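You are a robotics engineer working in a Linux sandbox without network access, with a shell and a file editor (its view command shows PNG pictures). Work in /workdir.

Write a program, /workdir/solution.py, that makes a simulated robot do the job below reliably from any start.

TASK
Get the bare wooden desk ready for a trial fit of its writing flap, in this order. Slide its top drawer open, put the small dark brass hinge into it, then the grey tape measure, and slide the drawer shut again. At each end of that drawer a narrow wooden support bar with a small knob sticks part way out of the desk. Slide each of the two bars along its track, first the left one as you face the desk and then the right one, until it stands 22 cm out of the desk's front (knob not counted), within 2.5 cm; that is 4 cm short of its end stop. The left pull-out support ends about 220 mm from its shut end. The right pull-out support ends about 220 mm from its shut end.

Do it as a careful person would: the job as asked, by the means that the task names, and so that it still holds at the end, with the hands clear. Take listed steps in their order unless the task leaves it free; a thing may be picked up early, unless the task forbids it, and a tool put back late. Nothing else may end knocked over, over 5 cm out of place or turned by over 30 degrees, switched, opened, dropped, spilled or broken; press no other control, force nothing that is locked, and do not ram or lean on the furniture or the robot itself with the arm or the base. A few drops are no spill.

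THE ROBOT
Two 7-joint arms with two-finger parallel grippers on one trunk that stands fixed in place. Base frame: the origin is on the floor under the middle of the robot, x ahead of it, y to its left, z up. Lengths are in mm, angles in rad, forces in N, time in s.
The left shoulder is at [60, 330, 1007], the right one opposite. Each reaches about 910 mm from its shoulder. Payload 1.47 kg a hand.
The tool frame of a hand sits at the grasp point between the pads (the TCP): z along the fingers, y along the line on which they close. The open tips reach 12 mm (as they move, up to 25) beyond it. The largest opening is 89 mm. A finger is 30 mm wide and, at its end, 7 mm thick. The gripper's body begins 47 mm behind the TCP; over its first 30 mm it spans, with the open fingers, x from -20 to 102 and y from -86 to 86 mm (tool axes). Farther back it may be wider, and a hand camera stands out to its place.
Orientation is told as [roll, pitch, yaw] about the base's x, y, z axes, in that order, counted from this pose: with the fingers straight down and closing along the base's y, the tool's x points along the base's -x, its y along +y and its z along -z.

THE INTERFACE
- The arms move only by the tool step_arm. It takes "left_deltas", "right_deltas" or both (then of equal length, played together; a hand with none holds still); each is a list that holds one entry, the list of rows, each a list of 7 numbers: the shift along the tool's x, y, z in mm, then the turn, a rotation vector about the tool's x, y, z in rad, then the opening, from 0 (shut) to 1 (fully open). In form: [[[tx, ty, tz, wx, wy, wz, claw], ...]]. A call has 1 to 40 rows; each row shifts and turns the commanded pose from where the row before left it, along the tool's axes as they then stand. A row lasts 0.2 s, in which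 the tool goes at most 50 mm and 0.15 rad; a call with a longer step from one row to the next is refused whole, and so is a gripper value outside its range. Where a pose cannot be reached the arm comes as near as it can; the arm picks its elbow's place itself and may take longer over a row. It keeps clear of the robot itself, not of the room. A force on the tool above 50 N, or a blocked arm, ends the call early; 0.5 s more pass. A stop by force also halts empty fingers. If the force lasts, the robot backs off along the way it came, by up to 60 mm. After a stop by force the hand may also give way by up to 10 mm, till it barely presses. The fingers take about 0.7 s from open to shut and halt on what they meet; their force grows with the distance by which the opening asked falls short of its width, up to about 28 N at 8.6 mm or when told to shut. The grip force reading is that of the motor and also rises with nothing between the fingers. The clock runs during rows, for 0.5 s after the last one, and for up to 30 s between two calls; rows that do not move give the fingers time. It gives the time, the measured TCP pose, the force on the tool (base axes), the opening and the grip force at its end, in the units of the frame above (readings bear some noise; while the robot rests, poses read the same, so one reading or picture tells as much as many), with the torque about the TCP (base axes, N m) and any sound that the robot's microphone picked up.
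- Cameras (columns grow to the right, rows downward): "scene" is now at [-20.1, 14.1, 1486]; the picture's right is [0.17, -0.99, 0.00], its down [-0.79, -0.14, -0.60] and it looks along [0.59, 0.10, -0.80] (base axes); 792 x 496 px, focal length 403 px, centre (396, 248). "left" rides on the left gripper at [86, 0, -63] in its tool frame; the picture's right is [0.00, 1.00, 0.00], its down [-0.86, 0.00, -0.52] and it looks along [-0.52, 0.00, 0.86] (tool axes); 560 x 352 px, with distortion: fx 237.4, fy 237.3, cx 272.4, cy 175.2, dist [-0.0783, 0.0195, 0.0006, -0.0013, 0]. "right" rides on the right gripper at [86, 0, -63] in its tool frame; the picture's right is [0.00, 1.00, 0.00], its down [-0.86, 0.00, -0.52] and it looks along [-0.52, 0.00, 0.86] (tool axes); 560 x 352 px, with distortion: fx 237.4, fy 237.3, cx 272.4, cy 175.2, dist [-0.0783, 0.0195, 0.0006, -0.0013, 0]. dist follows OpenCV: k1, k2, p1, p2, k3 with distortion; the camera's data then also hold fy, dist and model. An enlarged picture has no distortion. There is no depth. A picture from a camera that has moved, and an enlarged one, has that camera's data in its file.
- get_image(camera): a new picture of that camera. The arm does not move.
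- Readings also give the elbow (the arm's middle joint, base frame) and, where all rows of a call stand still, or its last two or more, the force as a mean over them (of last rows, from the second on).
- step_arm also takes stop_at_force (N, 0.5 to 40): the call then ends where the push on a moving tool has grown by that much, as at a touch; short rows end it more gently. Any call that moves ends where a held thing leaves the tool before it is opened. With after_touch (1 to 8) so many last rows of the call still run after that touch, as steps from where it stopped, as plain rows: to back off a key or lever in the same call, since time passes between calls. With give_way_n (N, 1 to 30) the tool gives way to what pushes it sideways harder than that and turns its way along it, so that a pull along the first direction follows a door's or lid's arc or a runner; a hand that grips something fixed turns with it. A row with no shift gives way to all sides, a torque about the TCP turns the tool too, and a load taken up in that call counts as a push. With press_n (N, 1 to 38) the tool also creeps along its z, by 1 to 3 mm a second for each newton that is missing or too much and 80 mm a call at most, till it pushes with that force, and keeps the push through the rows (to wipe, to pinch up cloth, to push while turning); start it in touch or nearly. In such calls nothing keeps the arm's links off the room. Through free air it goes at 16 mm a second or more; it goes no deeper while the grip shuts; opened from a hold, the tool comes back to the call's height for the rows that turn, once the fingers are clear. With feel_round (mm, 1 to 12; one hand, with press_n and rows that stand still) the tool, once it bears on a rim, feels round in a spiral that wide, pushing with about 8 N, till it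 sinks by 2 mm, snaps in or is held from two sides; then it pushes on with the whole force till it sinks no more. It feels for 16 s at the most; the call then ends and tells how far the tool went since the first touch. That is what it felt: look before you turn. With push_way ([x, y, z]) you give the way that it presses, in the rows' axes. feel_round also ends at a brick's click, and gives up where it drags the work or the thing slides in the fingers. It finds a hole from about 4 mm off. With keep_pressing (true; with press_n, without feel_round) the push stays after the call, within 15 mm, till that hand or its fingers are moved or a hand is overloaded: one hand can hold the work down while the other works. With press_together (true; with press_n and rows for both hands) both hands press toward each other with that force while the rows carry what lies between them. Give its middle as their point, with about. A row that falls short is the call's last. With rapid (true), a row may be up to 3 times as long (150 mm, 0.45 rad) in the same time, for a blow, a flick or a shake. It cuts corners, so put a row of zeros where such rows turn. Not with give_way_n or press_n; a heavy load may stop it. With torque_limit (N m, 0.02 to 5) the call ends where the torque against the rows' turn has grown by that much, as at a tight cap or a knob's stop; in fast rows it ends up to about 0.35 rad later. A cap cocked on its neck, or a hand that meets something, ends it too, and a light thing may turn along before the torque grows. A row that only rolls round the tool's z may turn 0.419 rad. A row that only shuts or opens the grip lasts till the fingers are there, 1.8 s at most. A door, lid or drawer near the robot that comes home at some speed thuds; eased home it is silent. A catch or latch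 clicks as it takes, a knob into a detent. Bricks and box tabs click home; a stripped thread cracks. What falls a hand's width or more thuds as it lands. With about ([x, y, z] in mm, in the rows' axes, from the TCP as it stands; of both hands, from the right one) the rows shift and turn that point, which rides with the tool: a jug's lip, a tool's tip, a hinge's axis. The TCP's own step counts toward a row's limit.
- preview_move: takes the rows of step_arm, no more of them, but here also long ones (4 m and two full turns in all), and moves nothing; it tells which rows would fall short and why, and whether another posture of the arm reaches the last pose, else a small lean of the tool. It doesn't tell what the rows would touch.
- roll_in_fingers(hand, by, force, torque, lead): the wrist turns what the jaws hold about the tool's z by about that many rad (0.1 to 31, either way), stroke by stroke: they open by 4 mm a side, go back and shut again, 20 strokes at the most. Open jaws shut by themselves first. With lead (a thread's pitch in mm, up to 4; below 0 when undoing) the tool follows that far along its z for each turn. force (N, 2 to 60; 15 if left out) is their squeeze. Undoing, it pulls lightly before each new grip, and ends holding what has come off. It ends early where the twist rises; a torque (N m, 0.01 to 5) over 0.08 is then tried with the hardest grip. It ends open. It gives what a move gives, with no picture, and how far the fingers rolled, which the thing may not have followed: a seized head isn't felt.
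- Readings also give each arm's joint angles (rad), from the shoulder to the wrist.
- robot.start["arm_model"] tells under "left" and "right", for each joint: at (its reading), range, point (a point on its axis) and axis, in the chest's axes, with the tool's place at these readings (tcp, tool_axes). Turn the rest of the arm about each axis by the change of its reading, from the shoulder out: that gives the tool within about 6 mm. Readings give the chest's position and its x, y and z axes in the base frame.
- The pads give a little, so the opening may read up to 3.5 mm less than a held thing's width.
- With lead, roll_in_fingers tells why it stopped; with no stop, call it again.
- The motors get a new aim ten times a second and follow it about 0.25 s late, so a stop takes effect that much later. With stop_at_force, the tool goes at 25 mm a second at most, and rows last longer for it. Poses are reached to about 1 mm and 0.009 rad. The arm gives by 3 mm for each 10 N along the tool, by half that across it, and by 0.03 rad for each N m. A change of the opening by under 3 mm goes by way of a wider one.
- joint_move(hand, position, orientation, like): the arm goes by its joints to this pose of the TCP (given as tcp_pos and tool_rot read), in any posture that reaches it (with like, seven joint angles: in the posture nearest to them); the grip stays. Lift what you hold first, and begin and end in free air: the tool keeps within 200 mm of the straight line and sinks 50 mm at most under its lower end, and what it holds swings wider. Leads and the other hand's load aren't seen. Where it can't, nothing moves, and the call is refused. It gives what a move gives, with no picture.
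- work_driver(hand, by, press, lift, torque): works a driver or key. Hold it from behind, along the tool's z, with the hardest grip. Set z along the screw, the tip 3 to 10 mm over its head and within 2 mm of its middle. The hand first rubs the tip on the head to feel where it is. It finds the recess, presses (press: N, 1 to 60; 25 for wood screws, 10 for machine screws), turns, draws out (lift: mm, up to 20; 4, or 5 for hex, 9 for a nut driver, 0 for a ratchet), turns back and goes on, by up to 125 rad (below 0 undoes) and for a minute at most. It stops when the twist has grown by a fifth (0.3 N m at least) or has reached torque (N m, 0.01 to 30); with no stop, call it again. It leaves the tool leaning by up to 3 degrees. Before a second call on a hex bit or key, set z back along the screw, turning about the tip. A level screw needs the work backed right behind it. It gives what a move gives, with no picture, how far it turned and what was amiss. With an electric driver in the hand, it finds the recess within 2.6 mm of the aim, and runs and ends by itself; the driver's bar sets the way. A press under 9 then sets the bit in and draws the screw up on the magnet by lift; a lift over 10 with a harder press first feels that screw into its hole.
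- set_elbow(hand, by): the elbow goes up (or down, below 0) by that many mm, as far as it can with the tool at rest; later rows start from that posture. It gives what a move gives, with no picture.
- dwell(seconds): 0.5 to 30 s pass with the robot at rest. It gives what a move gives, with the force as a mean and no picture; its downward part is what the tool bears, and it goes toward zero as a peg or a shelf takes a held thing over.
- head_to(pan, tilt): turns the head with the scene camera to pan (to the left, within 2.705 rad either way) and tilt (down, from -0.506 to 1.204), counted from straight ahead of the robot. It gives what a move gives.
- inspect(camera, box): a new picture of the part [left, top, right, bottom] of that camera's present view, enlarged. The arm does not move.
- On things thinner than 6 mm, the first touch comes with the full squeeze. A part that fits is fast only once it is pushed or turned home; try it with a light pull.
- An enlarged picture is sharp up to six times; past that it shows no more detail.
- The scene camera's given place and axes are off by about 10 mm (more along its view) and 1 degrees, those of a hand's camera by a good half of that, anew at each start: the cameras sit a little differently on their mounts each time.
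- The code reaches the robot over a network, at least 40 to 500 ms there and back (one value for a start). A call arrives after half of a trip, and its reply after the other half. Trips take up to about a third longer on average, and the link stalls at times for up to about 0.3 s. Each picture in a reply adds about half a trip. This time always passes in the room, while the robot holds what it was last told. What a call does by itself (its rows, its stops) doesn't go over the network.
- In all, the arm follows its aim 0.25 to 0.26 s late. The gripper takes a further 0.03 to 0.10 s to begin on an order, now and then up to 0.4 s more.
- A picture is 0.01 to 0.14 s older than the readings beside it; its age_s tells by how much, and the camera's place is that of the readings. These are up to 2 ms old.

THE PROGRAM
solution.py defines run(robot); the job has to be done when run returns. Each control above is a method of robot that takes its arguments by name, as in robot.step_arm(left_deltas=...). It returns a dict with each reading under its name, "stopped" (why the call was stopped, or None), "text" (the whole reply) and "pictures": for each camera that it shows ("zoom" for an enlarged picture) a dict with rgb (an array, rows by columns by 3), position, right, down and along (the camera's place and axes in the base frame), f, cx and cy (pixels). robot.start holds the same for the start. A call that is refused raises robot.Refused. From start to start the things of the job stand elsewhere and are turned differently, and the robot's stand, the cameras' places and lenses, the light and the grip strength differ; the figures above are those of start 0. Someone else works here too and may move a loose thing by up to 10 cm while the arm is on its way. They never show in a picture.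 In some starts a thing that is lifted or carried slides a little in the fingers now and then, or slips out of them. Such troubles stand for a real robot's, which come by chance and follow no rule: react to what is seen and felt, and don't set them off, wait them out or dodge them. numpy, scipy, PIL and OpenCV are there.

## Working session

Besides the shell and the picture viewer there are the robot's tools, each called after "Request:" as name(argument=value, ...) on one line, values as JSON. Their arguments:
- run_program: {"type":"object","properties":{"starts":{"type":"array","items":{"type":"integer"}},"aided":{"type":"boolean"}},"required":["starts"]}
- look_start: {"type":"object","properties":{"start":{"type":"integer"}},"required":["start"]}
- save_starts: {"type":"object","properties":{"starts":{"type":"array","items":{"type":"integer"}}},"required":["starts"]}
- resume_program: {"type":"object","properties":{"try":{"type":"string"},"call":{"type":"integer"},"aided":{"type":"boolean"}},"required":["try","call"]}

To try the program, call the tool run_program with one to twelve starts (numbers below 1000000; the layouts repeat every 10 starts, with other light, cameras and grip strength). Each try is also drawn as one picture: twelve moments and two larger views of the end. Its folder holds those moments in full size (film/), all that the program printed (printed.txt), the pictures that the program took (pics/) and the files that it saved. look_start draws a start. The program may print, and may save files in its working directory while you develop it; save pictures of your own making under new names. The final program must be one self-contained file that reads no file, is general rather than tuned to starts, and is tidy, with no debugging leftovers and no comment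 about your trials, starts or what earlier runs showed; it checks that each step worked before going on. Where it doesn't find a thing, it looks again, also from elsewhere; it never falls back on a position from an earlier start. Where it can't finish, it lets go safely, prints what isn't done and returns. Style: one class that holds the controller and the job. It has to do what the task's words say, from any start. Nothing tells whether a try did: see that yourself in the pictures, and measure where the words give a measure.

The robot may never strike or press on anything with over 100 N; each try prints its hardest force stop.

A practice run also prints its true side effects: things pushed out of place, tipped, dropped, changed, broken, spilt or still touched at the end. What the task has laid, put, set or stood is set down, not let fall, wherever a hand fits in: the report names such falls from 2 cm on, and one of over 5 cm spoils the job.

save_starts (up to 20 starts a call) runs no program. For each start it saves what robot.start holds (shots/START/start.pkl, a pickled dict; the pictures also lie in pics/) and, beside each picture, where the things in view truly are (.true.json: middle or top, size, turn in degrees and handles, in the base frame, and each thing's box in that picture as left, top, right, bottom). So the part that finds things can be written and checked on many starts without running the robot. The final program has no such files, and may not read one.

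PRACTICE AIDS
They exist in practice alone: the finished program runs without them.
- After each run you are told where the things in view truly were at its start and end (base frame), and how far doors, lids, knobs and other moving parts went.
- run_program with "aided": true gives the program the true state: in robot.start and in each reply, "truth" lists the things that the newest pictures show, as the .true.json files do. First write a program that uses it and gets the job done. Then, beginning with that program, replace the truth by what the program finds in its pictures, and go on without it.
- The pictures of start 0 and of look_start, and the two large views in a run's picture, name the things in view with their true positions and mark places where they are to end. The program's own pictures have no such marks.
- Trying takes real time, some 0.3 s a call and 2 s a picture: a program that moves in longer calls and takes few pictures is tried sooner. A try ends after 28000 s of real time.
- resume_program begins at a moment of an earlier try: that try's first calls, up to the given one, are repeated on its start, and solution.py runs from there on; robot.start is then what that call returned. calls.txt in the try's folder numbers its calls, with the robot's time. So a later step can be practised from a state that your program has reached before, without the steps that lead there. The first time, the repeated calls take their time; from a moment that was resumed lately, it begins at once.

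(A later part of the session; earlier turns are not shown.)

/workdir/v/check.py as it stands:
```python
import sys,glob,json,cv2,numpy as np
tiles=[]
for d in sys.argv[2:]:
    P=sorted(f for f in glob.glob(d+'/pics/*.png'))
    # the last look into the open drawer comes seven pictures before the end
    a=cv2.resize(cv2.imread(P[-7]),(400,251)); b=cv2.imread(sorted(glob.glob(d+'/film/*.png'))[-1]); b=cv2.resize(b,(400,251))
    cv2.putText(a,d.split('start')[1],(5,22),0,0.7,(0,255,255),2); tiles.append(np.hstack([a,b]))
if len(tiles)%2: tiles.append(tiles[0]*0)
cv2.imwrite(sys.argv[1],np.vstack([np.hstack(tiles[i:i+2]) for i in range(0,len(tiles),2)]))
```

View /workdir/v/check034.png

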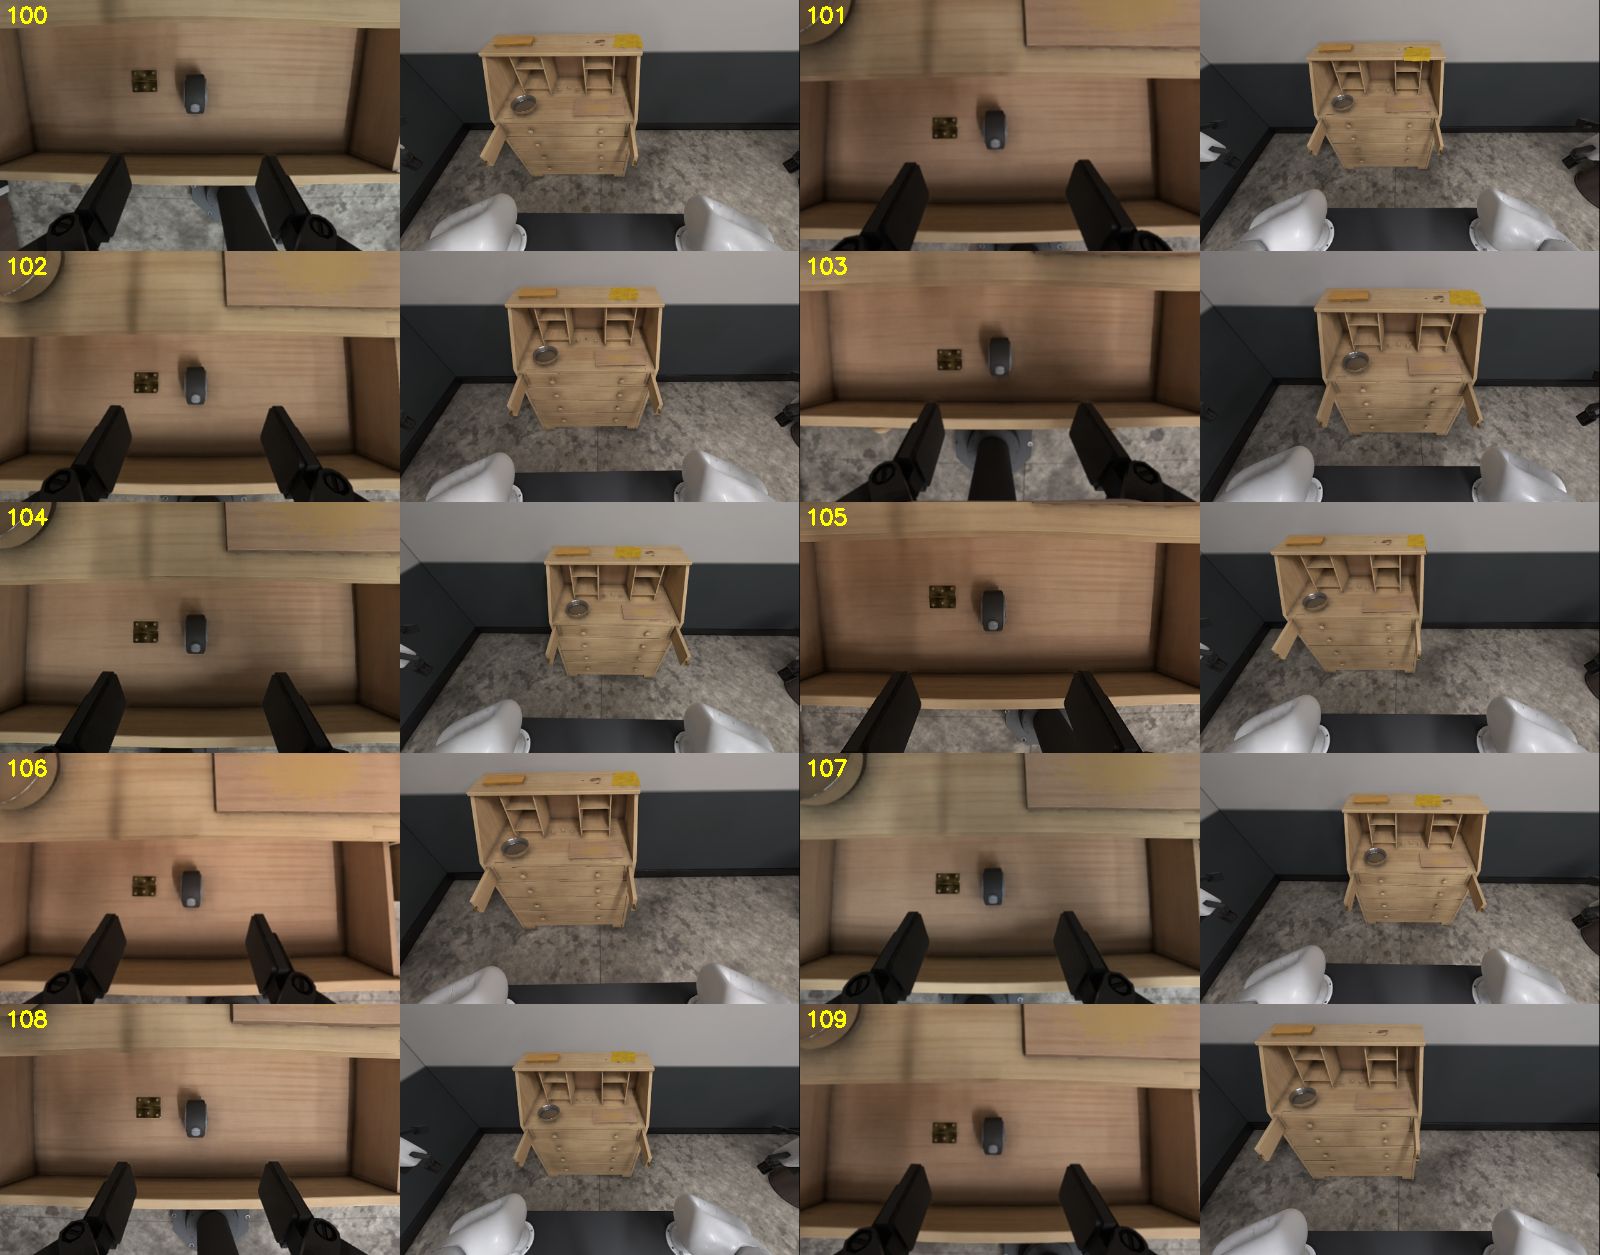

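Request:
run_program(starts=[2310,4471,5832,7093,8154,9265,13376,24487,35598,46609,57713,68820])

```text
start 2310: the program ran to its end; ended at 308 s after 154 calls; force stops 0; side effects: none; picture: runs/035_start2310/film.png
truly, at the start (base frame, mm): top desk drawer middle [811.0, 212.0, 670.0], slid to 0.0 (shut 0.0, open 300.0); brass hinge middle [721.0, 302.0, 762.0], turned 180.0 degrees; tape measure middle [730.0, 212.0, 793.0], turned 180.0 degrees; left pull-out support middle [749.0, 600.0, 686.0], slid to 100.0 (shut 0.0, open 260.0); right pull-out support middle [749.0, -176.0, 686.0], slid to 100.0 (shut 0.0, open 260.0)
truly, at the end (base frame, mm): top desk drawer middle [811.0, 212.0, 670.0], slid to 0.0 (shut 0.0, open 300.0); left pull-out support middle [628.0, 600.0, 686.0], slid to 220.9 (shut 0.0, open 260.0); right pull-out support middle [630.0, -176.0, 686.0], slid to 218.5 (shut 0.0, open 260.0)
truly, parts that move: top desk drawer slides from 0 (shut) to 300 (open) mm: 0 at the start, 0 to 241.9 on the way, 0 at the end; left pull-out support slides from 0 (shut) to 260 (open) mm: 100 at the start, 100 to 220.9 on the way, 220.9 at the end; right pull-out support slides from 0 (shut) to 260 (open) mm: 100 at the start, 100 to 218.5 on the way, 218.5 at the end; second desk drawer slides from 0 (shut) to 300 (open) mm: 0 at the start, 0 to 0 on the way, 0 at the end; third desk drawer slides from 0 (shut) to 300 (open) mm: 0 at the start, 0 to 0 on the way, 0 at the end
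Trying to put the hinge into the drawer: it has slipped out of the fingers.
The left bar stands 220 mm out.
The right bar stands 219 mm out.
The job is done.

start 4471: the program ran to its end; ended at 313 s after 134 calls; force stops 0; side effects: none; picture: runs/035_start4471/film.png
truly, at the start (base frame, mm): top desk drawer middle [883.0, 150.0, 670.0], slid to 0.0 (shut 0.0, open 300.0); brass hinge middle [793.0, 240.0, 762.0], turned 180.0 degrees; tape measure middle [802.0, 150.0, 793.0], turned 180.0 degrees; left pull-out support middle [821.0, 538.0, 686.0], slid to 100.0 (shut 0.0, open 260.0); right pull-out support middle [821.0, -238.0, 686.0], slid to 100.0 (shut 0.0, open 260.0); dusty shelf board middle [817.0, -50.0, 764.0], turned -89.0 degrees
truly, at the end (base frame, mm): top desk drawer middle [883.0, 150.0, 670.0], slid to 0.0 (shut 0.0, open 300.0); left pull-out support middle [703.0, 538.0, 686.0], slid to 217.6 (shut 0.0, open 260.0); right pull-out support middle [703.0, -238.0, 686.0], slid to 218.1 (shut 0.0, open 260.0)
truly, parts that move: top desk drawer slides from 0 (shut) to 300 (open) mm: 0 at the start, 0 to 237.4 on the way, 0 at the end; left pull-out support slides from 0 (shut) to 260 (open) mm: 100 at the start, 100 to 217.6 on the way, 217.6 at the end; right pull-out support slides from 0 (shut) to 260 (open) mm: 100 at the start, 100 to 218.1 on the way, 218.1 at the end; second desk drawer slides from 0 (shut) to 300 (open) mm: 0 at the start, 0 to 0 on the way, 0 at the end; third desk drawer slides from 0 (shut) to 300 (open) mm: 0 at the start, 0 to 0 on the way, 0 at the end
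The left bar stands 220 mm out.
The right bar stands 220 mm out.
The job is done.

start 5832: the program ran to its end; ended at 255 s after 134 calls; force stops 0; side effects: none; picture: runs/035_start5832/film.png
truly, at the start (base frame, mm): top desk drawer middle [861.0, 64.0, 670.0], slid to 0.0 (shut 0.0, open 300.0); brass hinge middle [771.0, 154.0, 762.0], turned 180.0 degrees; tape measure middle [780.0, 64.0, 793.0], turned 180.0 degrees; left pull-out support middle [799.0, 452.0, 686.0], slid to 100.0 (shut 0.0, open 260.0); right pull-out support middle [799.0, -324.0, 686.0], slid to 100.0 (shut 0.0, open 260.0); dusty shelf board middle [795.0, -136.0, 764.0], turned -89.0 degrees
truly, at the end (base frame, mm): top desk drawer middle [861.0, 64.0, 670.0], slid to 0.0 (shut 0.0, open 300.0); left pull-out support middle [679.0, 452.0, 686.0], slid to 220.0 (shut 0.0, open 260.0); right pull-out support middle [679.0, -324.0, 686.0], slid to 219.6 (shut 0.0, open 260.0)
truly, parts that move: top desk drawer slides from 0 (shut) to 300 (open) mm: 0 at the start, 0 to 236.7 on the way, 0 at the end; left pull-out support slides from 0 (shut) to 260 (open) mm: 100 at the start, 100 to 220 on the way, 220 at the end; right pull-out support slides from 0 (shut) to 260 (open) mm: 100 at the start, 100 to 219.6 on the way, 219.6 at the end; second desk drawer slides from 0 (shut) to 300 (open) mm: 0 at the start, 0 to 0 on the way, 0 at the end; third desk drawer slides from 0 (shut) to 300 (open) mm: 0 at the start, 0 to 0 on the way, 0 at the end
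The left bar stands 222 mm out.
The right bar stands 220 mm out.
The job is done.

start 7093: the program ran to its end; ended at 335 s after 160 calls; force stops 0; side effects: none; picture: runs/035_start7093/film.png
truly, at the start (base frame, mm): top desk drawer middle [761.0, -8.0, 670.0], slid to 0.0 (shut 0.0, open 300.0); brass hinge middle [671.0, 82.0, 762.0], turned 180.0 degrees; tape measure middle [680.0, -8.0, 793.0], turned 180.0 degrees; left pull-out support middle [699.0, 380.0, 686.0], slid to 100.0 (shut 0.0, open 260.0); right pull-out support middle [699.0, -396.0, 686.0], slid to 100.0 (shut 0.0, open 260.0); dusty shelf board middle [695.0, -208.0, 764.0], turned -89.0 degrees; steel parts dish middle [695.0, 242.0, 781.0], turned 180.0 degrees; yellow buffing cloth middle [916.0, -355.0, 1061.0]; small wooden knob middle [868.0, -59.0, 770.0], turned 180.0 degrees; small wooden knob middle [869.0, 61.0, 770.0], turned 180.0 degrees
truly, at the end (base frame, mm): top desk drawer middle [761.0, -8.0, 670.0], slid to 0.0 (shut 0.0, open 300.0); left pull-out support middle [580.0, 380.0, 686.0], slid to 218.9 (shut 0.0, open 260.0); right pull-out support middle [580.0, -396.0, 686.0], slid to 218.4 (shut 0.0, open 260.0)
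truly, parts that move: top desk drawer slides from 0 (shut) to 300 (open) mm: 0 at the start, 0 to 206.2 on the way, 0 at the end; left pull-out support slides from 0 (shut) to 260 (open) mm: 100 at the start, 100 to 218.9 on the way, 218.9 at the end; right pull-out support slides from 0 (shut) to 260 (open) mm: 100 at the start, 100 to 218.4 on the way, 218.4 at the end; second desk drawer slides from 0 (shut) to 300 (open) mm: 0 at the start, 0 to 0 on the way, 0 at the end; third desk drawer slides from 0 (shut) to 300 (open) mm: 0 at the start, 0 to 0 on the way, 0 at the end
Trying to put the hinge into the drawer: it has slipped out of the fingers.
The left bar stands 221 mm out.
The right bar stands 224 mm out.
The job is done.

start 8154: the program ran to its end; ended at 289 s after 137 calls; force stops 0; side effects: none; picture: runs/035_start8154/film.png
truly, at the start (base frame, mm): top desk drawer middle [861.0, -84.0, 670.0], slid to 0.0 (shut 0.0, open 300.0); brass hinge middle [771.0, 6.0, 762.0], turned 180.0 degrees; tape measure middle [780.0, -84.0, 793.0], turned 180.0 degrees; left pull-out support middle [799.0, 304.0, 686.0], slid to 100.0 (shut 0.0, open 260.0); right pull-out support middle [799.0, -472.0, 686.0], slid to 100.0 (shut 0.0, open 260.0); dusty shelf board middle [795.0, -284.0, 764.0], turned -89.0 degrees; steel parts dish middle [795.0, 166.0, 781.0], turned 180.0 degrees
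truly, at the end (base frame, mm): top desk drawer middle [861.0, -84.0, 670.0], slid to 0.0 (shut 0.0, open 300.0); left pull-out support middle [681.0, 304.0, 686.0], slid to 217.6 (shut 0.0, open 260.0); right pull-out support middle [680.0, -472.0, 686.0], slid to 218.5 (shut 0.0, open 260.0)
truly, parts that move: top desk drawer slides from 0 (shut) to 300 (open) mm: 0 at the start, 0 to 237.7 on the way, 0 at the end; left pull-out support slides from 0 (shut) to 260 (open) mm: 100 at the start, 100 to 217.6 on the way, 217.6 at the end; right pull-out support slides from 0 (shut) to 260 (open) mm: 100 at the start, 100 to 218.5 on the way, 218.5 at the end; second desk drawer slides from 0 (shut) to 300 (open) mm: 0 at the start, 0 to 0 on the way, 0 at the end; third desk drawer slides from 0 (shut) to 300 (open) mm: 0 at the start, 0 to 0 on the way, 0 at the end
The left bar stands 220 mm out.
The right bar stands 220 mm out.
The job is done.

start 9265: the program ran to its end; ended at 311 s after 134 calls; force stops 0; side effects: none; picture: runs/035_start9265/film.png
truly, at the start (base frame, mm): top desk drawer middle [861.0, 299.0, 670.0], slid to 0.0 (shut 0.0, open 300.0); brass hinge middle [771.0, 389.0, 762.0], turned 180.0 degrees; tape measure middle [780.0, 299.0, 793.0], turned 180.0 degrees; left pull-out support middle [799.0, 687.0, 686.0], slid to 100.0 (shut 0.0, open 260.0); right pull-out support middle [799.0, -89.0, 686.0], slid to 100.0 (shut 0.0, open 260.0); dusty shelf board middle [795.0, 99.0, 764.0], turned -89.0 degrees
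truly, at the end (base frame, mm): top desk drawer middle [861.0, 299.0, 670.0], slid to 0.0 (shut 0.0, open 300.0); left pull-out support middle [678.0, 687.0, 686.0], slid to 220.7 (shut 0.0, open 260.0); right pull-out support middle [681.0, -89.0, 686.0], slid to 218.0 (shut 0.0, open 260.0)
truly, parts that move: top desk drawer slides from 0 (shut) to 300 (open) mm: 0 at the start, 0 to 233.9 on the way, 0 at the end; left pull-out support slides from 0 (shut) to 260 (open) mm: 100 at the start, 99.9 to 220.7 on the way, 220.7 at the end; right pull-out support slides from 0 (shut) to 260 (open) mm: 100 at the start, 100 to 218 on the way, 218 at the end; second desk drawer slides from 0 (shut) to 300 (open) mm: 0 at the start, 0 to 0 on the way, 0 at the end; third desk drawer slides from 0 (shut) to 300 (open) mm: 0 at the start, 0 to 0 on the way, 0 at the end
The left bar stands 222 mm out.
The right bar stands 220 mm out.
The job is done.

start 13376: the program ran to its end; ended at 260 s after 134 calls; force stops 0; side effects: none; picture: runs/035_start13376/film.png
truly, at the start (base frame, mm): top desk drawer middle [911.0, 222.0, 670.0], slid to 0.0 (shut 0.0, open 300.0); brass hinge middle [821.0, 312.0, 762.0], turned 180.0 degrees; tape measure middle [830.0, 222.0, 793.0], turned 180.0 degrees; left pull-out support middle [849.0, 610.0, 686.0], slid to 100.0 (shut 0.0, open 260.0); right pull-out support middle [849.0, -166.0, 686.0], slid to 100.0 (shut 0.0, open 260.0)
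truly, at the end (base frame, mm): top desk drawer middle [911.0, 222.0, 670.0], slid to 0.0 (shut 0.0, open 300.0); left pull-out support middle [730.0, 610.0, 686.0], slid to 218.7 (shut 0.0, open 260.0); right pull-out support middle [731.0, -166.0, 686.0], slid to 217.9 (shut 0.0, open 260.0)
truly, parts that move: top desk drawer slides from 0 (shut) to 300 (open) mm: 0 at the start, 0 to 237.8 on the way, 0 at the end; left pull-out support slides from 0 (shut) to 260 (open) mm: 100 at the start, 100 to 218.7 on the way, 218.7 at the end; right pull-out support slides from 0 (shut) to 260 (open) mm: 100 at the start, 100 to 217.9 on the way, 217.9 at the end; second desk drawer slides from 0 (shut) to 300 (open) mm: 0 at the start, 0 to 0 on the way, 0 at the end; third desk drawer slides from 0 (shut) to 300 (open) mm: 0 at the start, 0 to 0 on the way, 0 at the end
The left bar stands 220 mm out.
The right bar stands 220 mm out.
The job is done.

start 24487: the program ran to its end; ended at 299 s after 137 calls; force stops 0; side effects: none; picture: runs/035_start24487/film.png
truly, at the start (base frame, mm): top desk drawer middle [861.0, -69.0, 670.0], slid to 0.0 (shut 0.0, open 300.0); brass hinge middle [771.0, 21.0, 762.0], turned 180.0 degrees; tape measure middle [780.0, -69.0, 793.0], turned 180.0 degrees; left pull-out support middle [799.0, 319.0, 686.0], slid to 100.0 (shut 0.0, open 260.0); right pull-out support middle [799.0, -457.0, 686.0], slid to 100.0 (shut 0.0, open 260.0); steel parts dish middle [795.0, 181.0, 781.0], turned 180.0 degrees; dyed sample board middle [1010.0, 201.0, 1067.0], turned -87.0 degrees; small wooden knob middle [969.0, 0.0, 770.0], turned 180.0 degrees
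truly, at the end (base frame, mm): top desk drawer middle [861.0, -69.0, 670.0], slid to 0.0 (shut 0.0, open 300.0); left pull-out support middle [681.0, 319.0, 686.0], slid to 217.6 (shut 0.0, open 260.0); right pull-out support middle [679.0, -457.0, 686.0], slid to 219.2 (shut 0.0, open 260.0)
truly, parts that move: top desk drawer slides from 0 (shut) to 300 (open) mm: 0 at the start, 0 to 235.3 on the way, 0 at the end; left pull-out support slides from 0 (shut) to 260 (open) mm: 100 at the start, 100 to 217.6 on the way, 217.6 at the end; right pull-out support slides from 0 (shut) to 260 (open) mm: 100 at the start, 100 to 219.2 on the way, 219.2 at the end; second desk drawer slides from 0 (shut) to 300 (open) mm: 0 at the start, 0 to 0 on the way, 0 at the end; third desk drawer slides from 0 (shut) to 300 (open) mm: 0 at the start, 0 to 0 on the way, 0 at the end
The left bar stands 221 mm out.
The right bar stands 220 mm out.
The job is done.

start 35598: the program ran to its end; ended at 285 s after 134 calls; force stops 0; side effects: none; picture: runs/035_start35598/film.png
truly, at the start (base frame, mm): top desk drawer middle [826.0, 100.0, 670.0], slid to 0.0 (shut 0.0, open 300.0); brass hinge middle [736.0, 190.0, 762.0], turned 180.0 degrees; tape measure middle [745.0, 100.0, 793.0], turned 180.0 degrees; left pull-out support middle [764.0, 488.0, 686.0], slid to 100.0 (shut 0.0, open 260.0); right pull-out support middle [764.0, -288.0, 686.0], slid to 100.0 (shut 0.0, open 260.0); dusty shelf board middle [760.0, -100.0, 764.0], turned -89.0 degrees
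truly, at the end (base frame, mm): top desk drawer middle [826.0, 100.0, 670.0], slid to 0.0 (shut 0.0, open 300.0); left pull-out support middle [644.0, 488.0, 686.0], slid to 219.9 (shut 0.0, open 260.0); right pull-out support middle [643.0, -288.0, 686.0], slid to 220.3 (shut 0.0, open 260.0)
truly, parts that move: top desk drawer slides from 0 (shut) to 300 (open) mm: 0 at the start, 0 to 235.7 on the way, 0 at the end; left pull-out support slides from 0 (shut) to 260 (open) mm: 100 at the start, 100 to 219.9 on the way, 219.9 at the end; right pull-out support slides from 0 (shut) to 260 (open) mm: 100 at the start, 100 to 220.3 on the way, 220.3 at the end; second desk drawer slides from 0 (shut) to 300 (open) mm: 0 at the start, 0 to 0 on the way, 0 at the end; third desk drawer slides from 0 (shut) to 300 (open) mm: 0 at the start, 0 to 0 on the way, 0 at the end
The left bar stands 221 mm out.
The right bar stands 220 mm out.
The job is done.

start 46609: the program ran to its end; ended at 269 s after 134 calls; force stops 0; side effects: none; picture: runs/035_start46609/film.png
truly, at the start (base frame, mm): top desk drawer middle [911.0, 298.0, 670.0], slid to 0.0 (shut 0.0, open 300.0); brass hinge middle [820.0, 388.0, 762.0], turned 180.0 degrees; tape measure middle [830.0, 298.0, 793.0], turned -180.0 degrees; left pull-out support middle [849.0, 686.0, 686.0], slid to 100.0 (shut 0.0, open 260.0); right pull-out support middle [849.0, -90.0, 686.0], slid to 100.0 (shut 0.0, open 260.0); dusty shelf board middle [845.0, 98.0, 764.0], turned -89.0 degrees
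truly, at the end (base frame, mm): top desk drawer middle [911.0, 298.0, 670.0], slid to 0.0 (shut 0.0, open 300.0); left pull-out support middle [730.0, 686.0, 686.0], slid to 219.0 (shut 0.0, open 260.0); right pull-out support middle [730.0, -90.0, 686.0], slid to 218.6 (shut 0.0, open 260.0)
truly, parts that move: top desk drawer slides from 0 (shut) to 300 (open) mm: 0 at the start, 0 to 236.4 on the way, 0 at the end; left pull-out support slides from 0 (shut) to 260 (open) mm: 100 at the start, 100 to 219 on the way, 219 at the end; right pull-out support slides from 0 (shut) to 260 (open) mm: 100 at the start, 100 to 218.6 on the way, 218.6 at the end; second desk drawer slides from 0 (shut) to 300 (open) mm: 0 at the start, 0 to 0 on the way, 0 at the end; third desk drawer slides from 0 (shut) to 300 (open) mm: 0 at the start, 0 to 0 on the way, 0 at the end
The left bar stands 220 mm out.
The right bar stands 220 mm out.
The job is done.

start 57713: the program ran to its end; ended at 280 s after 137 calls; force stops 0; side effects: none; picture: runs/035_start57713/film.png
truly, at the start (base frame, mm): top desk drawer middle [761.0, -8.0, 670.0], slid to 0.0 (shut 0.0, open 300.0); brass hinge middle [671.0, 82.0, 762.0], turned 180.0 degrees; tape measure middle [680.0, -8.0, 793.0], turned 180.0 degrees; left pull-out support middle [699.0, 380.0, 686.0], slid to 100.0 (shut 0.0, open 260.0); right pull-out support middle [699.0, -396.0, 686.0], slid to 100.0 (shut 0.0, open 260.0); dusty shelf board middle [695.0, -208.0, 764.0], turned -89.0 degrees; steel parts dish middle [695.0, 242.0, 781.0], turned 180.0 degrees; yellow buffing cloth middle [916.0, -355.0, 1061.0]
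truly, at the end (base frame, mm): top desk drawer middle [761.0, -8.0, 670.0], slid to 0.0 (shut 0.0, open 300.0); left pull-out support middle [580.0, 380.0, 686.0], slid to 219.4 (shut 0.0, open 260.0); right pull-out support middle [581.0, -396.0, 686.0], slid to 217.3 (shut 0.0, open 260.0)
truly, parts that move: top desk drawer slides from 0 (shut) to 300 (open) mm: 0 at the start, 0 to 206.5 on the way, 0 at the end; left pull-out support slides from 0 (shut) to 260 (open) mm: 100 at the start, 100 to 219.4 on the way, 219.4 at the end; right pull-out support slides from 0 (shut) to 260 (open) mm: 100 at the start, 100 to 217.3 on the way, 217.3 at the end; second desk drawer slides from 0 (shut) to 300 (open) mm: 0 at the start, 0 to 0 on the way, 0 at the end; third desk drawer slides from 0 (shut) to 300 (open) mm: 0 at the start, 0 to 0 on the way, 0 at the end
The left bar stands 220 mm out.
The right bar stands 219 mm out.
The job is done.

start 68820: the program ran to its end; ended at 260 s after 134 calls; force stops 0; side effects: none; picture: runs/035_start68820/film.png
truly, at the start (base frame, mm): top desk drawer middle [811.0, 212.0, 670.0], slid to 0.0 (shut 0.0, open 300.0); brass hinge middle [720.0, 302.0, 762.0], turned 180.0 degrees; tape measure middle [730.0, 212.0, 793.0], turned -180.0 degrees; left pull-out support middle [749.0, 600.0, 686.0], slid to 100.0 (shut 0.0, open 260.0); right pull-out support middle [749.0, -176.0, 686.0], slid to 100.0 (shut 0.0, open 260.0); steel parts dish middle [745.0, 462.0, 781.0], turned -180.0 degrees; dusty shelf board middle [745.0, 12.0, 764.0], turned -89.0 degrees
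truly, at the end (base frame, mm): top desk drawer middle [811.0, 212.0, 670.0], slid to 0.0 (shut 0.0, open 300.0); left pull-out support middle [630.0, 600.0, 686.0], slid to 219.3 (shut 0.0, open 260.0); right pull-out support middle [629.0, -176.0, 686.0], slid to 219.8 (shut 0.0, open 260.0)
truly, parts that move: top desk drawer slides from 0 (shut) to 300 (open) mm: 0 at the start, 0 to 235.6 on the way, 0 at the end; left pull-out support slides from 0 (shut) to 260 (open) mm: 100 at the start, 100 to 219.3 on the way, 219.3 at the end; right pull-out support slides from 0 (shut) to 260 (open) mm: 100 at the start, 100 to 219.8 on the way, 219.8 at the end; second desk drawer slides from 0 (shut) to 300 (open) mm: 0 at the start, 0 to 0 on the way, 0 at the end; third desk drawer slides from 0 (shut) to 300 (open) mm: 0 at the start, 0 to 0 on the way, 0 at the end
The left bar stands 221 mm out.
The right bar stands 220 mm out.
The job is done.
```

```bash
cd /workdir && cmp dev/job.py solution.py && echo same && ls -d runs/035_start* && python3 v/check.py v/check035.png runs/035_start*
```

```text
same
runs/035_start13376
runs/035_start2310
runs/035_start24487
runs/035_start35598
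runs/035_start4471
runs/035_start46609
runs/035_start57713
runs/035_start5832
runs/035_start68820
runs/035_start7093
runs/035_start8154
runs/035_start9265
```

```bash
cd /workdir && cat solution.py | sed -n 1,460p
```

```text
"""Gets the desk ready: hinge and tape measure into the top drawer, then both support bars out.

Lengths are in mm and angles in degrees. Places are given in the desk's frame: its origin is on
the floor under the middle of the desk's front, x runs into the desk, y to the left and z up.
Everything is found by fitting the outline of its known shape to a colour cue in a picture.
"""
from contextlib import suppress
from functools import partial
from itertools import product
from types import SimpleNamespace as Record

import cv2
import numpy as np
from scipy.ndimage import gaussian_filter, map_coordinates, maximum_filter
from scipy.optimize import minimize
from scipy.spatial import ConvexHull
from scipy.spatial.transform import Rotation

SIDE = {"left": 1, "right": -1}
SHOULDER = np.array([60.0, 330, 1007])      # base frame, left arm
READY = np.array([330.0, 330, 1050])
PARKED = np.array([210.0, 570, 1050])
PARKED_JOINTS = [-0.5, -0.78, -0.33, 2.4, -0.23, 1.5, -0.7]
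FULL_WIDTH = 89.0
WRIST_REACH = 649.0

DESK_TOP = 760.0
DRAWER_FLOOR = 642.0
DRAWER_RIM = 738.0
DRAWER_KNOB = np.array([-22.0, 210, 686])   # left knob of the shut drawer
BAR_KNOB = np.array([-17.0, 388, 690])      # knob of the left bar at its shut end
BAR_GOAL = 220.0
REGRIP = 100.0                              # the hand regrips with the drawer this far out
FREE_HEIGHT = 885.0                         # a hand this high passes over all loose things
UP = np.array([0.0, 0, 1])
AHEAD = np.array([1.0, 0, 0])


# ---------------------------------------------------------------- geometry

def turn(yaw):
    return Rotation.from_euler("z", yaw, degrees=True).as_matrix()


def hand_axes(tilt, yaw=0.0):
    """Tool axes with the camera on the far side and the fingers leaning forward by tilt."""
    cos, sin = np.cos(np.radians(tilt)), np.sin(np.radians(tilt))
    return turn(yaw) @ np.array([[cos, 0, sin], [0, -1, 0], [sin, 0, -cos]])


def mirrored(point, hand):
    return point * [1, SIDE[hand], 1]


def raised(pose, height):
    return pose[0] + height * UP, pose[1]


def between(poses, step, twist=0.12):
    """Evenly spaced poses along straight lines through the given ones."""
    path = [poses[0]]
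    for (start, axes), (end, end_axes) in zip(poses, poses[1:]):
        spin = Rotation.from_matrix(axes.T @ end_axes).as_rotvec()
        count = max(np.linalg.norm(end - start) / step, np.linalg.norm(spin) / twist, 1)
        for part in np.linspace(0, 1, int(np.ceil(count)) + 1)[1:]:
            path.append((start + (end - start) * part,
                         axes @ Rotation.from_rotvec(spin * part).as_matrix()))
    return path


def grid(xs, ys, zs):
    return np.array(list(product(xs, ys, zs)), float)


def lathe(profile, axis):
    """Points of a round body, from (place along the axis, radius) pairs."""
    angles = np.linspace(0, 2 * np.pi, 20, endpoint=False)
    return np.roll([[place, radius * np.cos(a), radius * np.sin(a)]
                    for place, radius in profile for a in angles], axis, 1)


def faces(points):
    return np.unique(ConvexHull(points).equations.round(4), axis=0)


def clearance(points, solids):
    """How far the points stay outside the convex solids, each given by its faces."""
    return min(((points @ solid[:, :3].T + solid[:, 3]).max(1).min() for solid in solids),
               default=np.inf)


def tip_reach(width):
    """How far the fingertips, which swing on an arc, reach beyond the TCP."""
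    return np.sqrt(55 ** 2 - (width / 2 - 9) ** 2) - 30


def finger_points(width, side):
    depths = np.arange(0, 74, 6.1)
    thickness = np.interp(depths, (0, 25, 46, 61), (7, 10, 19, 41))
    return np.vstack([grid((-15, 0, 15), side * (width / 2 + np.linspace(0, thick, 3)),
                           [tip_reach(width) - depth]) for depth, thick in zip(depths, thickness)])


def hand_points(width):
    return np.vstack([finger_points(width, 1), finger_points(width, -1), HAND_BODY])


PALM = grid((-20, 0, 20), range(-45, 46, 15), [-47])
HAND_BODY = np.vstack([PALM, grid((-38, -13, 13, 38), range(-55, 56, 22), (-77, -105)),
                       grid((45, 70, 102), (-18, 0, 18), (-60, -95)),
                       lathe([(-back, 60) for back in range(130, 340, 40)], 2)])
CAMERA = np.array([86.0, 0, -63])
FINGER_EDGE = np.array([[15, 7, -20], [15, 7, 0], [15, 0.5, 0], [-15, 0, 0], [-15, 0, -30]])

DESK_SHAPE = np.vstack([grid((0, 440), (-420, 420), (50, 775)),
                        grid((205, 440), (-426, 426), (1045, 1060))])
DESK_SOLIDS = [faces(grid((227, 440), (-420, 420), (DESK_TOP, 1060))),
               faces(grid((203, 440), (-428, 428), (1038, 1075)))] + [
    faces(np.vstack([grid((0, 440), ys, (700, 780)), grid((203, 440), ys, [1060])]))
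    for ys in ((398, 422), (-398, -422))]
DRAWER_KNOB_SHAPE = lathe([(9, 9), (2, 16), (-1, 16), (-8, 8)], 0)
BAR_KNOB_SHAPE = lathe([(7, 4.5), (2, 8.5), (-1, 8.5), (-6, 6)], 0)
TAPE_SHAPE = np.vstack([lathe([(-17.5, 25), (-14, 34), (14, 34), (17.5, 25)], 1),
                        grid((-31, 31), (-14, 14), [-33.5])])

# The ways in which each loose thing can rest. A grip is (yaw of the hand to the thing, width);
# the turns are those after which the shape is easily mistaken for itself.
SHAPES = {
    "hinge": [Record(points=grid((-21.5, 21.5), (-25, 25), (1, 2)), height=5,
                     grips=((0, 50), (90, 43)), turns=(0, 90))],
    "tape measure": [Record(points=TAPE_SHAPE + 33.5 * UP, height=67,
                            grips=((0, 32), (90, 70)), turns=(0, 90)),
                     Record(points=TAPE_SHAPE[:, [0, 2, 1]] + 17 * UP, height=34,
                            grips=((0, 67), (90, 70)), turns=(0, 90, 180, 270))],
    "dish": [Record(points=lathe([(41, 74), (42, 74)], 2), height=84, grips=(), turns=(0,))],
}


# ---------------------------------------------------------------- pictures

def make_view(picture, frame):
    """An undistorted picture with its camera's place and axes in the given frame."""
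    origin, axes = frame
    lens = np.array([[picture["f"], 0, picture["cx"]],
                     [0, picture.get("fy", picture["f"]), picture["cy"]], [0, 0, 1.0]])
    rgb = np.asarray(picture["rgb"], np.float32)
    if picture.get("dist") is not None:
        maps = cv2.initUndistortRectifyMap(lens, np.array(picture["dist"], float), None, lens,
                                           rgb.shape[1::-1], cv2.CV_32FC1)
        rgb = cv2.remap(rgb, *maps, cv2.INTER_LINEAR, borderMode=cv2.BORDER_REPLICATE)
    return Record(rgb=cv2.GaussianBlur(rgb, (0, 0), 0.7), lens=lens,
                  eye=(np.array(picture["position"]) - origin) @ axes,
                  axes=np.array([picture["right"], picture["down"], picture["along"]]) @ axes,
                  covered=np.zeros(rgb.shape[:2], np.uint8))


def remounted(view, change):
    """The view with its camera shifted along its own axes and rolled about its line of sight."""
    return Record(**{**vars(view), "eye": view.eye + change[:3] @ view.axes,
                     "axes": turn(change[3]) @ view.axes})


def project(view, points):
    rays = (points - view.eye) @ (view.lens @ view.axes).T
    return rays[..., :2] / np.maximum(rays[..., 2:], 1.0)


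def outline(view, points):
    corners = cv2.convexHull(project(view, points).astype(np.float32))[:, 0].astype(float)
    return np.vstack([corners, corners[:1]])


def sample(field, pixels):
    return map_coordinates(field, [pixels[..., 1], pixels[..., 0]], order=1, cval=np.nan)


def softened(view, field, blur):
    """The blurred field, left undefined where the hand covers the picture."""
    soft = cv2.GaussianBlur(np.where(view.covered, 0, field).astype(np.float32), (0, 0), blur)
    return np.where(view.covered, np.nan, soft)


def contrast(field, lines, gap):
    """The mean step of the field across the lines, read gap pixels inside and outside them."""
    steps = []
    for line in lines:
        run = np.r_[0, np.cumsum(np.hypot(*np.diff(line, axis=0).T))]
        along = (np.arange(90) + 0.5) / 90 * run[-1]
        index = np.maximum(np.searchsorted(run, along), 1)
        way = (line[index] - line[index - 1]) / np.maximum(np.diff(run)[index - 1, None], 1e-9)
        pixels = line[index - 1] + way * (along - run[index - 1])[:, None]
        out = gap * way[:, ::-1] * [1, -1]
        steps.append(sample(field, pixels - out) - sample(field, pixels + out))
    return np.nan_to_num(steps).mean()


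def fit(view, field, lines, starts, spread, gaps):
    """The parameters for which lines(parameters) best follows the field's edges, and its score."""
    coarse = softened(view, field, 0.6 * gaps[0])
    best = np.array(max(starts, key=lambda start: contrast(coarse, lines(start), gaps[0])), float)
    for gap in gaps:
        soft = softened(view, field, 0.6 * gap)
        simplex = best + np.vstack([np.zeros(len(best)), np.diag(spread) * gap / gaps[0]])
        result = minimize(lambda guess: -contrast(soft, lines(guess), gap), best,
                          method="Nelder-Mead",
                          options={"initial_simplex": simplex, "xatol": 0.2, "fatol": 0.004})
        best = result.x
    return best, -result.fun


def warmth(rgb):
    return np.log((rgb[..., 0] + 8) / (rgb[..., 2] + 8))


def wood_cue(rgb, wood_warmth):
    return np.clip((warmth(rgb) - wood_warmth + 0.37) / 0.28, 0, 1)


def brass_cue(rgb, ground):
    olive = np.log((rgb + 8) / (ground + 8)) @ [-1.3, 2, -0.7]
    warm = np.clip((warmth(rgb) - warmth(ground) + 0.27) / 0.15, 0, 1)
    return np.clip(olive / 0.22, -0.2, 1.1) * warm


def dark_grey_cue(rgb, ground):
    rgb = rgb / ground * [150, 118, 84]
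    return (np.clip((30 - rgb[..., 0] + rgb[..., 2]) / 20, 0, 1)
            * np.clip((125 - rgb[..., 1]) / 35, 0, 1))


def steel_cue(rgb, ground):
    return np.clip((warmth(ground) - warmth(rgb) - 0.03) / 0.15, 0, 1)


# For each loose thing: its cue, the least score that counts and the finest detail in mm.
LOOKS = {"hinge": (brass_cue, 0.22, 1.5), "tape measure": (dark_grey_cue, 0.35, 3.0),
         "dish": (steel_cue, 0.26, 5.0)}


def require(condition, trouble):
    if not condition:
        raise RuntimeError(trouble)


class DeskJob:
    """The robot's controller and the job that it does."""

    def __init__(self, robot):
        self.robot = robot
        self.state = dict(robot.start)
        self.frame = (np.zeros(3), np.eye(3))       # the desk in the base frame
        self.mounts = {hand: (np.zeros(4), 0.0) for hand in SIDE}
        self.widths = {hand: FULL_WIDTH for hand in SIDE}
        self.busy = None                            # the hand that is not parked
        self.carrying = False
        self.drawer_out = 0.0
        self.things = {}
        self.tried = []                             # grasps that have been tried

    # ------------------------------------------------------------ the job

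    def run(self):
        steps = [("find the desk", self.find_desk, 3),
                 ("open the top drawer", self.open_drawer, 3),
                 ("put the hinge into the drawer", partial(self.stow, "hinge"), 10),
                 ("put the tape measure into the drawer", partial(self.stow, "tape measure"), 10),
                 ("shut the top drawer", partial(self.slide_drawer, 0.0, 4), 3),
                 ("slide the left bar out", partial(self.slide_bar, "left"), 3),
                 ("slide the right bar out", partial(self.slide_bar, "right"), 3)]
        for index, (label, step, tries) in enumerate(steps):
            if not any(self.attempt(label, step) for _ in range(tries)):
                print("Not done: " + "; ".join(name for name, _, _ in steps[index:]) + ".")
                return
        print("The job is done.")

    def attempt(self, label, step):
        try:
            step()
            return True
        except (RuntimeError, self.robot.Refused) as trouble:
            print(f"Trying to {label}: {trouble}.")
            return False
        finally:
            self.withdraw()

    def find_desk(self):
        """Places the desk with the head camera, then exactly by both knobs of its top drawer."""
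        for hand in SIDE:
            place, axes = self.pose(hand)
            aside = max(SIDE[hand] * self.in_base(place)[1], 200)
            self.go(hand, [(self.in_desk(mirrored(np.array([340, aside, 1050]), hand)), axes)])
            self.park(hand)
        self.frame = self.see_desk()
        knobs = []
        for hand in SIDE:
            knob = mirrored(DRAWER_KNOB, hand)
            edge = self.see_edge(self.look_down(60, knob[1], hand), knob[1], DESK_TOP, 0)
            require(edge is not None, "the desk's front edge is not in sight")
            self.frame = (self.in_base(edge * AHEAD), self.frame[1])
            knobs.append(self.in_base(self.see_drawer_knob(hand, knob, 0)))
        across = knobs[0] - knobs[1]
        require(abs(np.linalg.norm(across) - 2 * DRAWER_KNOB[1]) < 12,
                "the drawer's knobs are not as far apart as they should be")
        axes = turn(np.degrees(np.arctan2(-across[0], across[1])))
        self.frame = (np.mean(knobs, 0) - axes @ (DRAWER_KNOB * [1, 0, 1]), axes)

    def open_drawer(self):
        """Opens the drawer wide enough for a hand, but no nearer to the robot than need be."""
        self.slide_drawer(float(np.clip(self.frame[0][0] - 380, 205, 240)), 12)

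    def slide_drawer(self, goal, tolerance):
        """Slides the top drawer by the knob nearer to the robot's middle, and checks by sight."""
        home = min((mirrored(DRAWER_KNOB, side) for side in SIDE),
                   key=lambda knob: abs(self.in_base(knob)[1]))
        hand = self.nearer_hand(home)
        knob = self.see_drawer_knob(hand, home, self.drawer_out)
        self.drawer_out = home[0] - knob[0]
        if abs(self.drawer_out - goal) <= tolerance:
            return
        self.go(hand, [(knob + [-28, 0, 30], self.drawer_axes(self.drawer_out))], width=62, step=30)
        if min(self.drawer_out, goal) < REGRIP - 20 and max(self.drawer_out, goal) > REGRIP + 20:
            knob = self.slide_knob(hand, knob, REGRIP)
        self.slide_knob(hand, knob, goal)
        self.let_go(hand, 62)
        self.drawer_out = home[0] - self.see_drawer_knob(hand, home, self.drawer_out)[0]
        require(abs(self.drawer_out - goal) <= tolerance,
                f"the drawer stands {self.drawer_out:.0f} mm out")

    @staticmethod
    def drawer_axes(out):
        """Near the desk the hand leans to clear it; farther out it stands up to clear the robot."""
        return hand_axes(45 if out < REGRIP - 20 else 15)

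    def slide_knob(self, hand, knob, goal):
        """Grips the drawer's knob anew and slides it; returns where the knob is then."""
        axes = self.drawer_axes(min(self.drawer_out, goal))
        if self.widths[hand] == 0:
            self.set_width(hand, [62])
        self.go(hand, [(knob + [-22, 0, 7], axes)], step=30)
        require(self.touch(hand, (knob + [10, 0, 7], axes), step=3), "the drawer is not felt")
        self.go(hand, [(self.pose(hand)[0] - 5 * AHEAD, axes)])
        self.pinch(hand, 32, 6)
        start = self.pose(hand)[0]
        end = start + (self.drawer_out - goal) * AHEAD
        if goal > 0:
            self.move(hand, [(end, axes)], step=15, give_way_n=6)
        else:
            if self.drawer_out > 25:
                self.move(hand, [(end - 25 * AHEAD, axes)], step=15, give_way_n=6)
            place, axes = self.pose(hand)
            self.touch(hand, (np.r_[end[0] + 8, place[1:]], axes), step=0.5, force=12)
        way = self.pose(hand)[0][0] - start[0]
        self.drawer_out -= way
        return knob + way * AHEAD

    def slide_bar(self, hand):
        """Slides the support bar on that hand's side by its knob, and checks by sight."""
        knob = self.see_bar_knob(hand, 130)
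        out = BAR_KNOB[0] - knob[0]
        if abs(out - BAR_GOAL) > 8:
            axes = hand_axes(max(np.interp(out, (20, 95), (40, 0)), self.lean(hand, knob) - 25))
            grip = knob - axes @ [8, 0, 13]
            self.go(hand, [(grip + [-25, 0, 80], axes), (grip + [-10, 0, 30], axes)], width=49)
            require(not self.touch(hand, (grip, axes), step=5, force=5), "the way is not free")
            self.pinch(hand, 17, 5)
            start = self.pose(hand)[0]
            self.move(hand, [(start + (out - BAR_GOAL) * AHEAD, axes)], step=12, give_way_n=6)
            out -= self.pose(hand)[0][0] - start[0]
            self.let_go(hand, 49)
            out = BAR_KNOB[0] - self.see_bar_knob(hand, out)[0]
        require(abs(out - BAR_GOAL) <= 10, f"the bar stands {out:.0f} mm out")
        print(f"The {hand} bar stands {out:.0f} mm out.")

    def stow(self, name):
        """Takes a thing off the writing surface, sets it in the drawer and checks by sight."""
        self.search(name)
        if self.in_drawer(name):
            return
        self.survey(name)
        plan = self.plan_grasp(name)
        if plan is None:
            require(name == "hinge", "there is no room to grasp it")
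            self.drag_clear(name)
            plan = self.plan_grasp(name)
            require(plan is not None, "there is no room to grasp it yet")
        self.grasp(name, plan)
        self.carry(plan)
        self.notice(self.look_down(*plan.slot[0][:2], plan.hand), name)
        require(self.in_drawer(name), "it is not to be seen in the drawer")

    def in_drawer(self, name):
        return name in self.things and self.things[name].place[2] == DRAWER_FLOOR

    def survey(self, name):
        """Looks from straight above at what lies on the writing surface, the named thing last."""
        for other in sorted(self.things, key=lambda other: other == name):
            x, y, z = self.things[other].place
            if z == DESK_TOP and other != "dish":
                self.notice(self.look_down(x, y), other)
        require(name in self.things and not self.in_drawer(name), "it is no longer there")

    def grasp(self, name, plan):
        """Comes down on a thing, with a last look from just above it, and pinches it."""
        hand, planned = plan.hand, self.things[name]
        thin = planned.shape.height < 10
        self.tried.append(plan.kind)
        self.take_up(hand)
        self.go(hand, [plan.hover], width=plan.width)
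        require(not self.touch(hand, raised(plan.pose, 15 if thin else 55), step=5),
                "something is in the hand's way")
        thing = self.locate(self.look(hand), name, planned)
        require(thing, "it is no longer there")
        turned = (thing.yaw - planned.yaw + 90) % 180 - 90
        require(np.linalg.norm(thing.place - planned.place) < 8 and abs(turned) < 10,
                "it is not where it was seen before")
        pose = self.grasp_pose(thing, plan.tilt, plan.yaw + turned, plan.size, plan.width)
        self.go(hand, [raised(pose, 10 if thin else 50)])
        if thin:
            require(self.touch(hand, raised(pose, -5)), "the writing surface is not felt")
            require(self.pose(hand)[0][2] - pose[0][2] < 1.8, "a finger has come down on something")
        else:
            require(not self.touch(hand, pose, step=4), "a finger has come down on something")
        self.pinch(hand, plan.size, 3.5 if thin else 7)
        self.carrying = True

    def carry(self, plan):
        """Carries what the hand holds low over the desk and sets it on the drawer's floor."""
        hand = plan.hand
        self.go(hand, [raised(self.pose(hand), plan.lift)], step=12)
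        self.go(hand, [plan.over_slot, raised(plan.slot, 25)], step=25)
        require(self.touch(hand, raised(plan.slot, -15), force=4), "the drawer's floor is not felt")
        self.carrying = False
        self.let_go(hand, plan.width, back=0)

    def drag_clear(self, name):
        """Slides a flat thing with the shut fingertips to where there is room to grasp it."""
        plan = self.plan_drag(name)
        require(plan is not None, "there is no room to grasp or to slide it")
        hand = plan.hand
        self.take_up(hand)
        self.go(hand, [plan.hover], width=0)
        require(not self.touch(hand, raised(plan.pose, 10), step=5),
                "something is in the hand's way")
        require(self.touch(hand, raised(plan.pose, -6)), "it is not felt")
        place, axes = self.pose(hand)
        self.move(hand, [(place + plan.shift, axes)], step=6, press_n=6,
                  push_way=(axes.T @ -UP).tolist())
        self.things[name].place = self.things[name].place + plan.shift
        self.let_go(hand, 0, back=0)
        self.survey(name)

    # ------------------------------------------------------------ planning

    def solids(self, without):
        """The faces of all that a hand over the writing surface has to keep clear of."""
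        loose = [self.body(thing) for name, thing in self.things.items() if name != without]
        return DESK_SOLIDS + [faces(np.vstack([points, points * [1, 1, 0] + DESK_TOP * UP]))
                              for points in loose if points[:, 2].min() > DRAWER_RIM]

    @staticmethod
```

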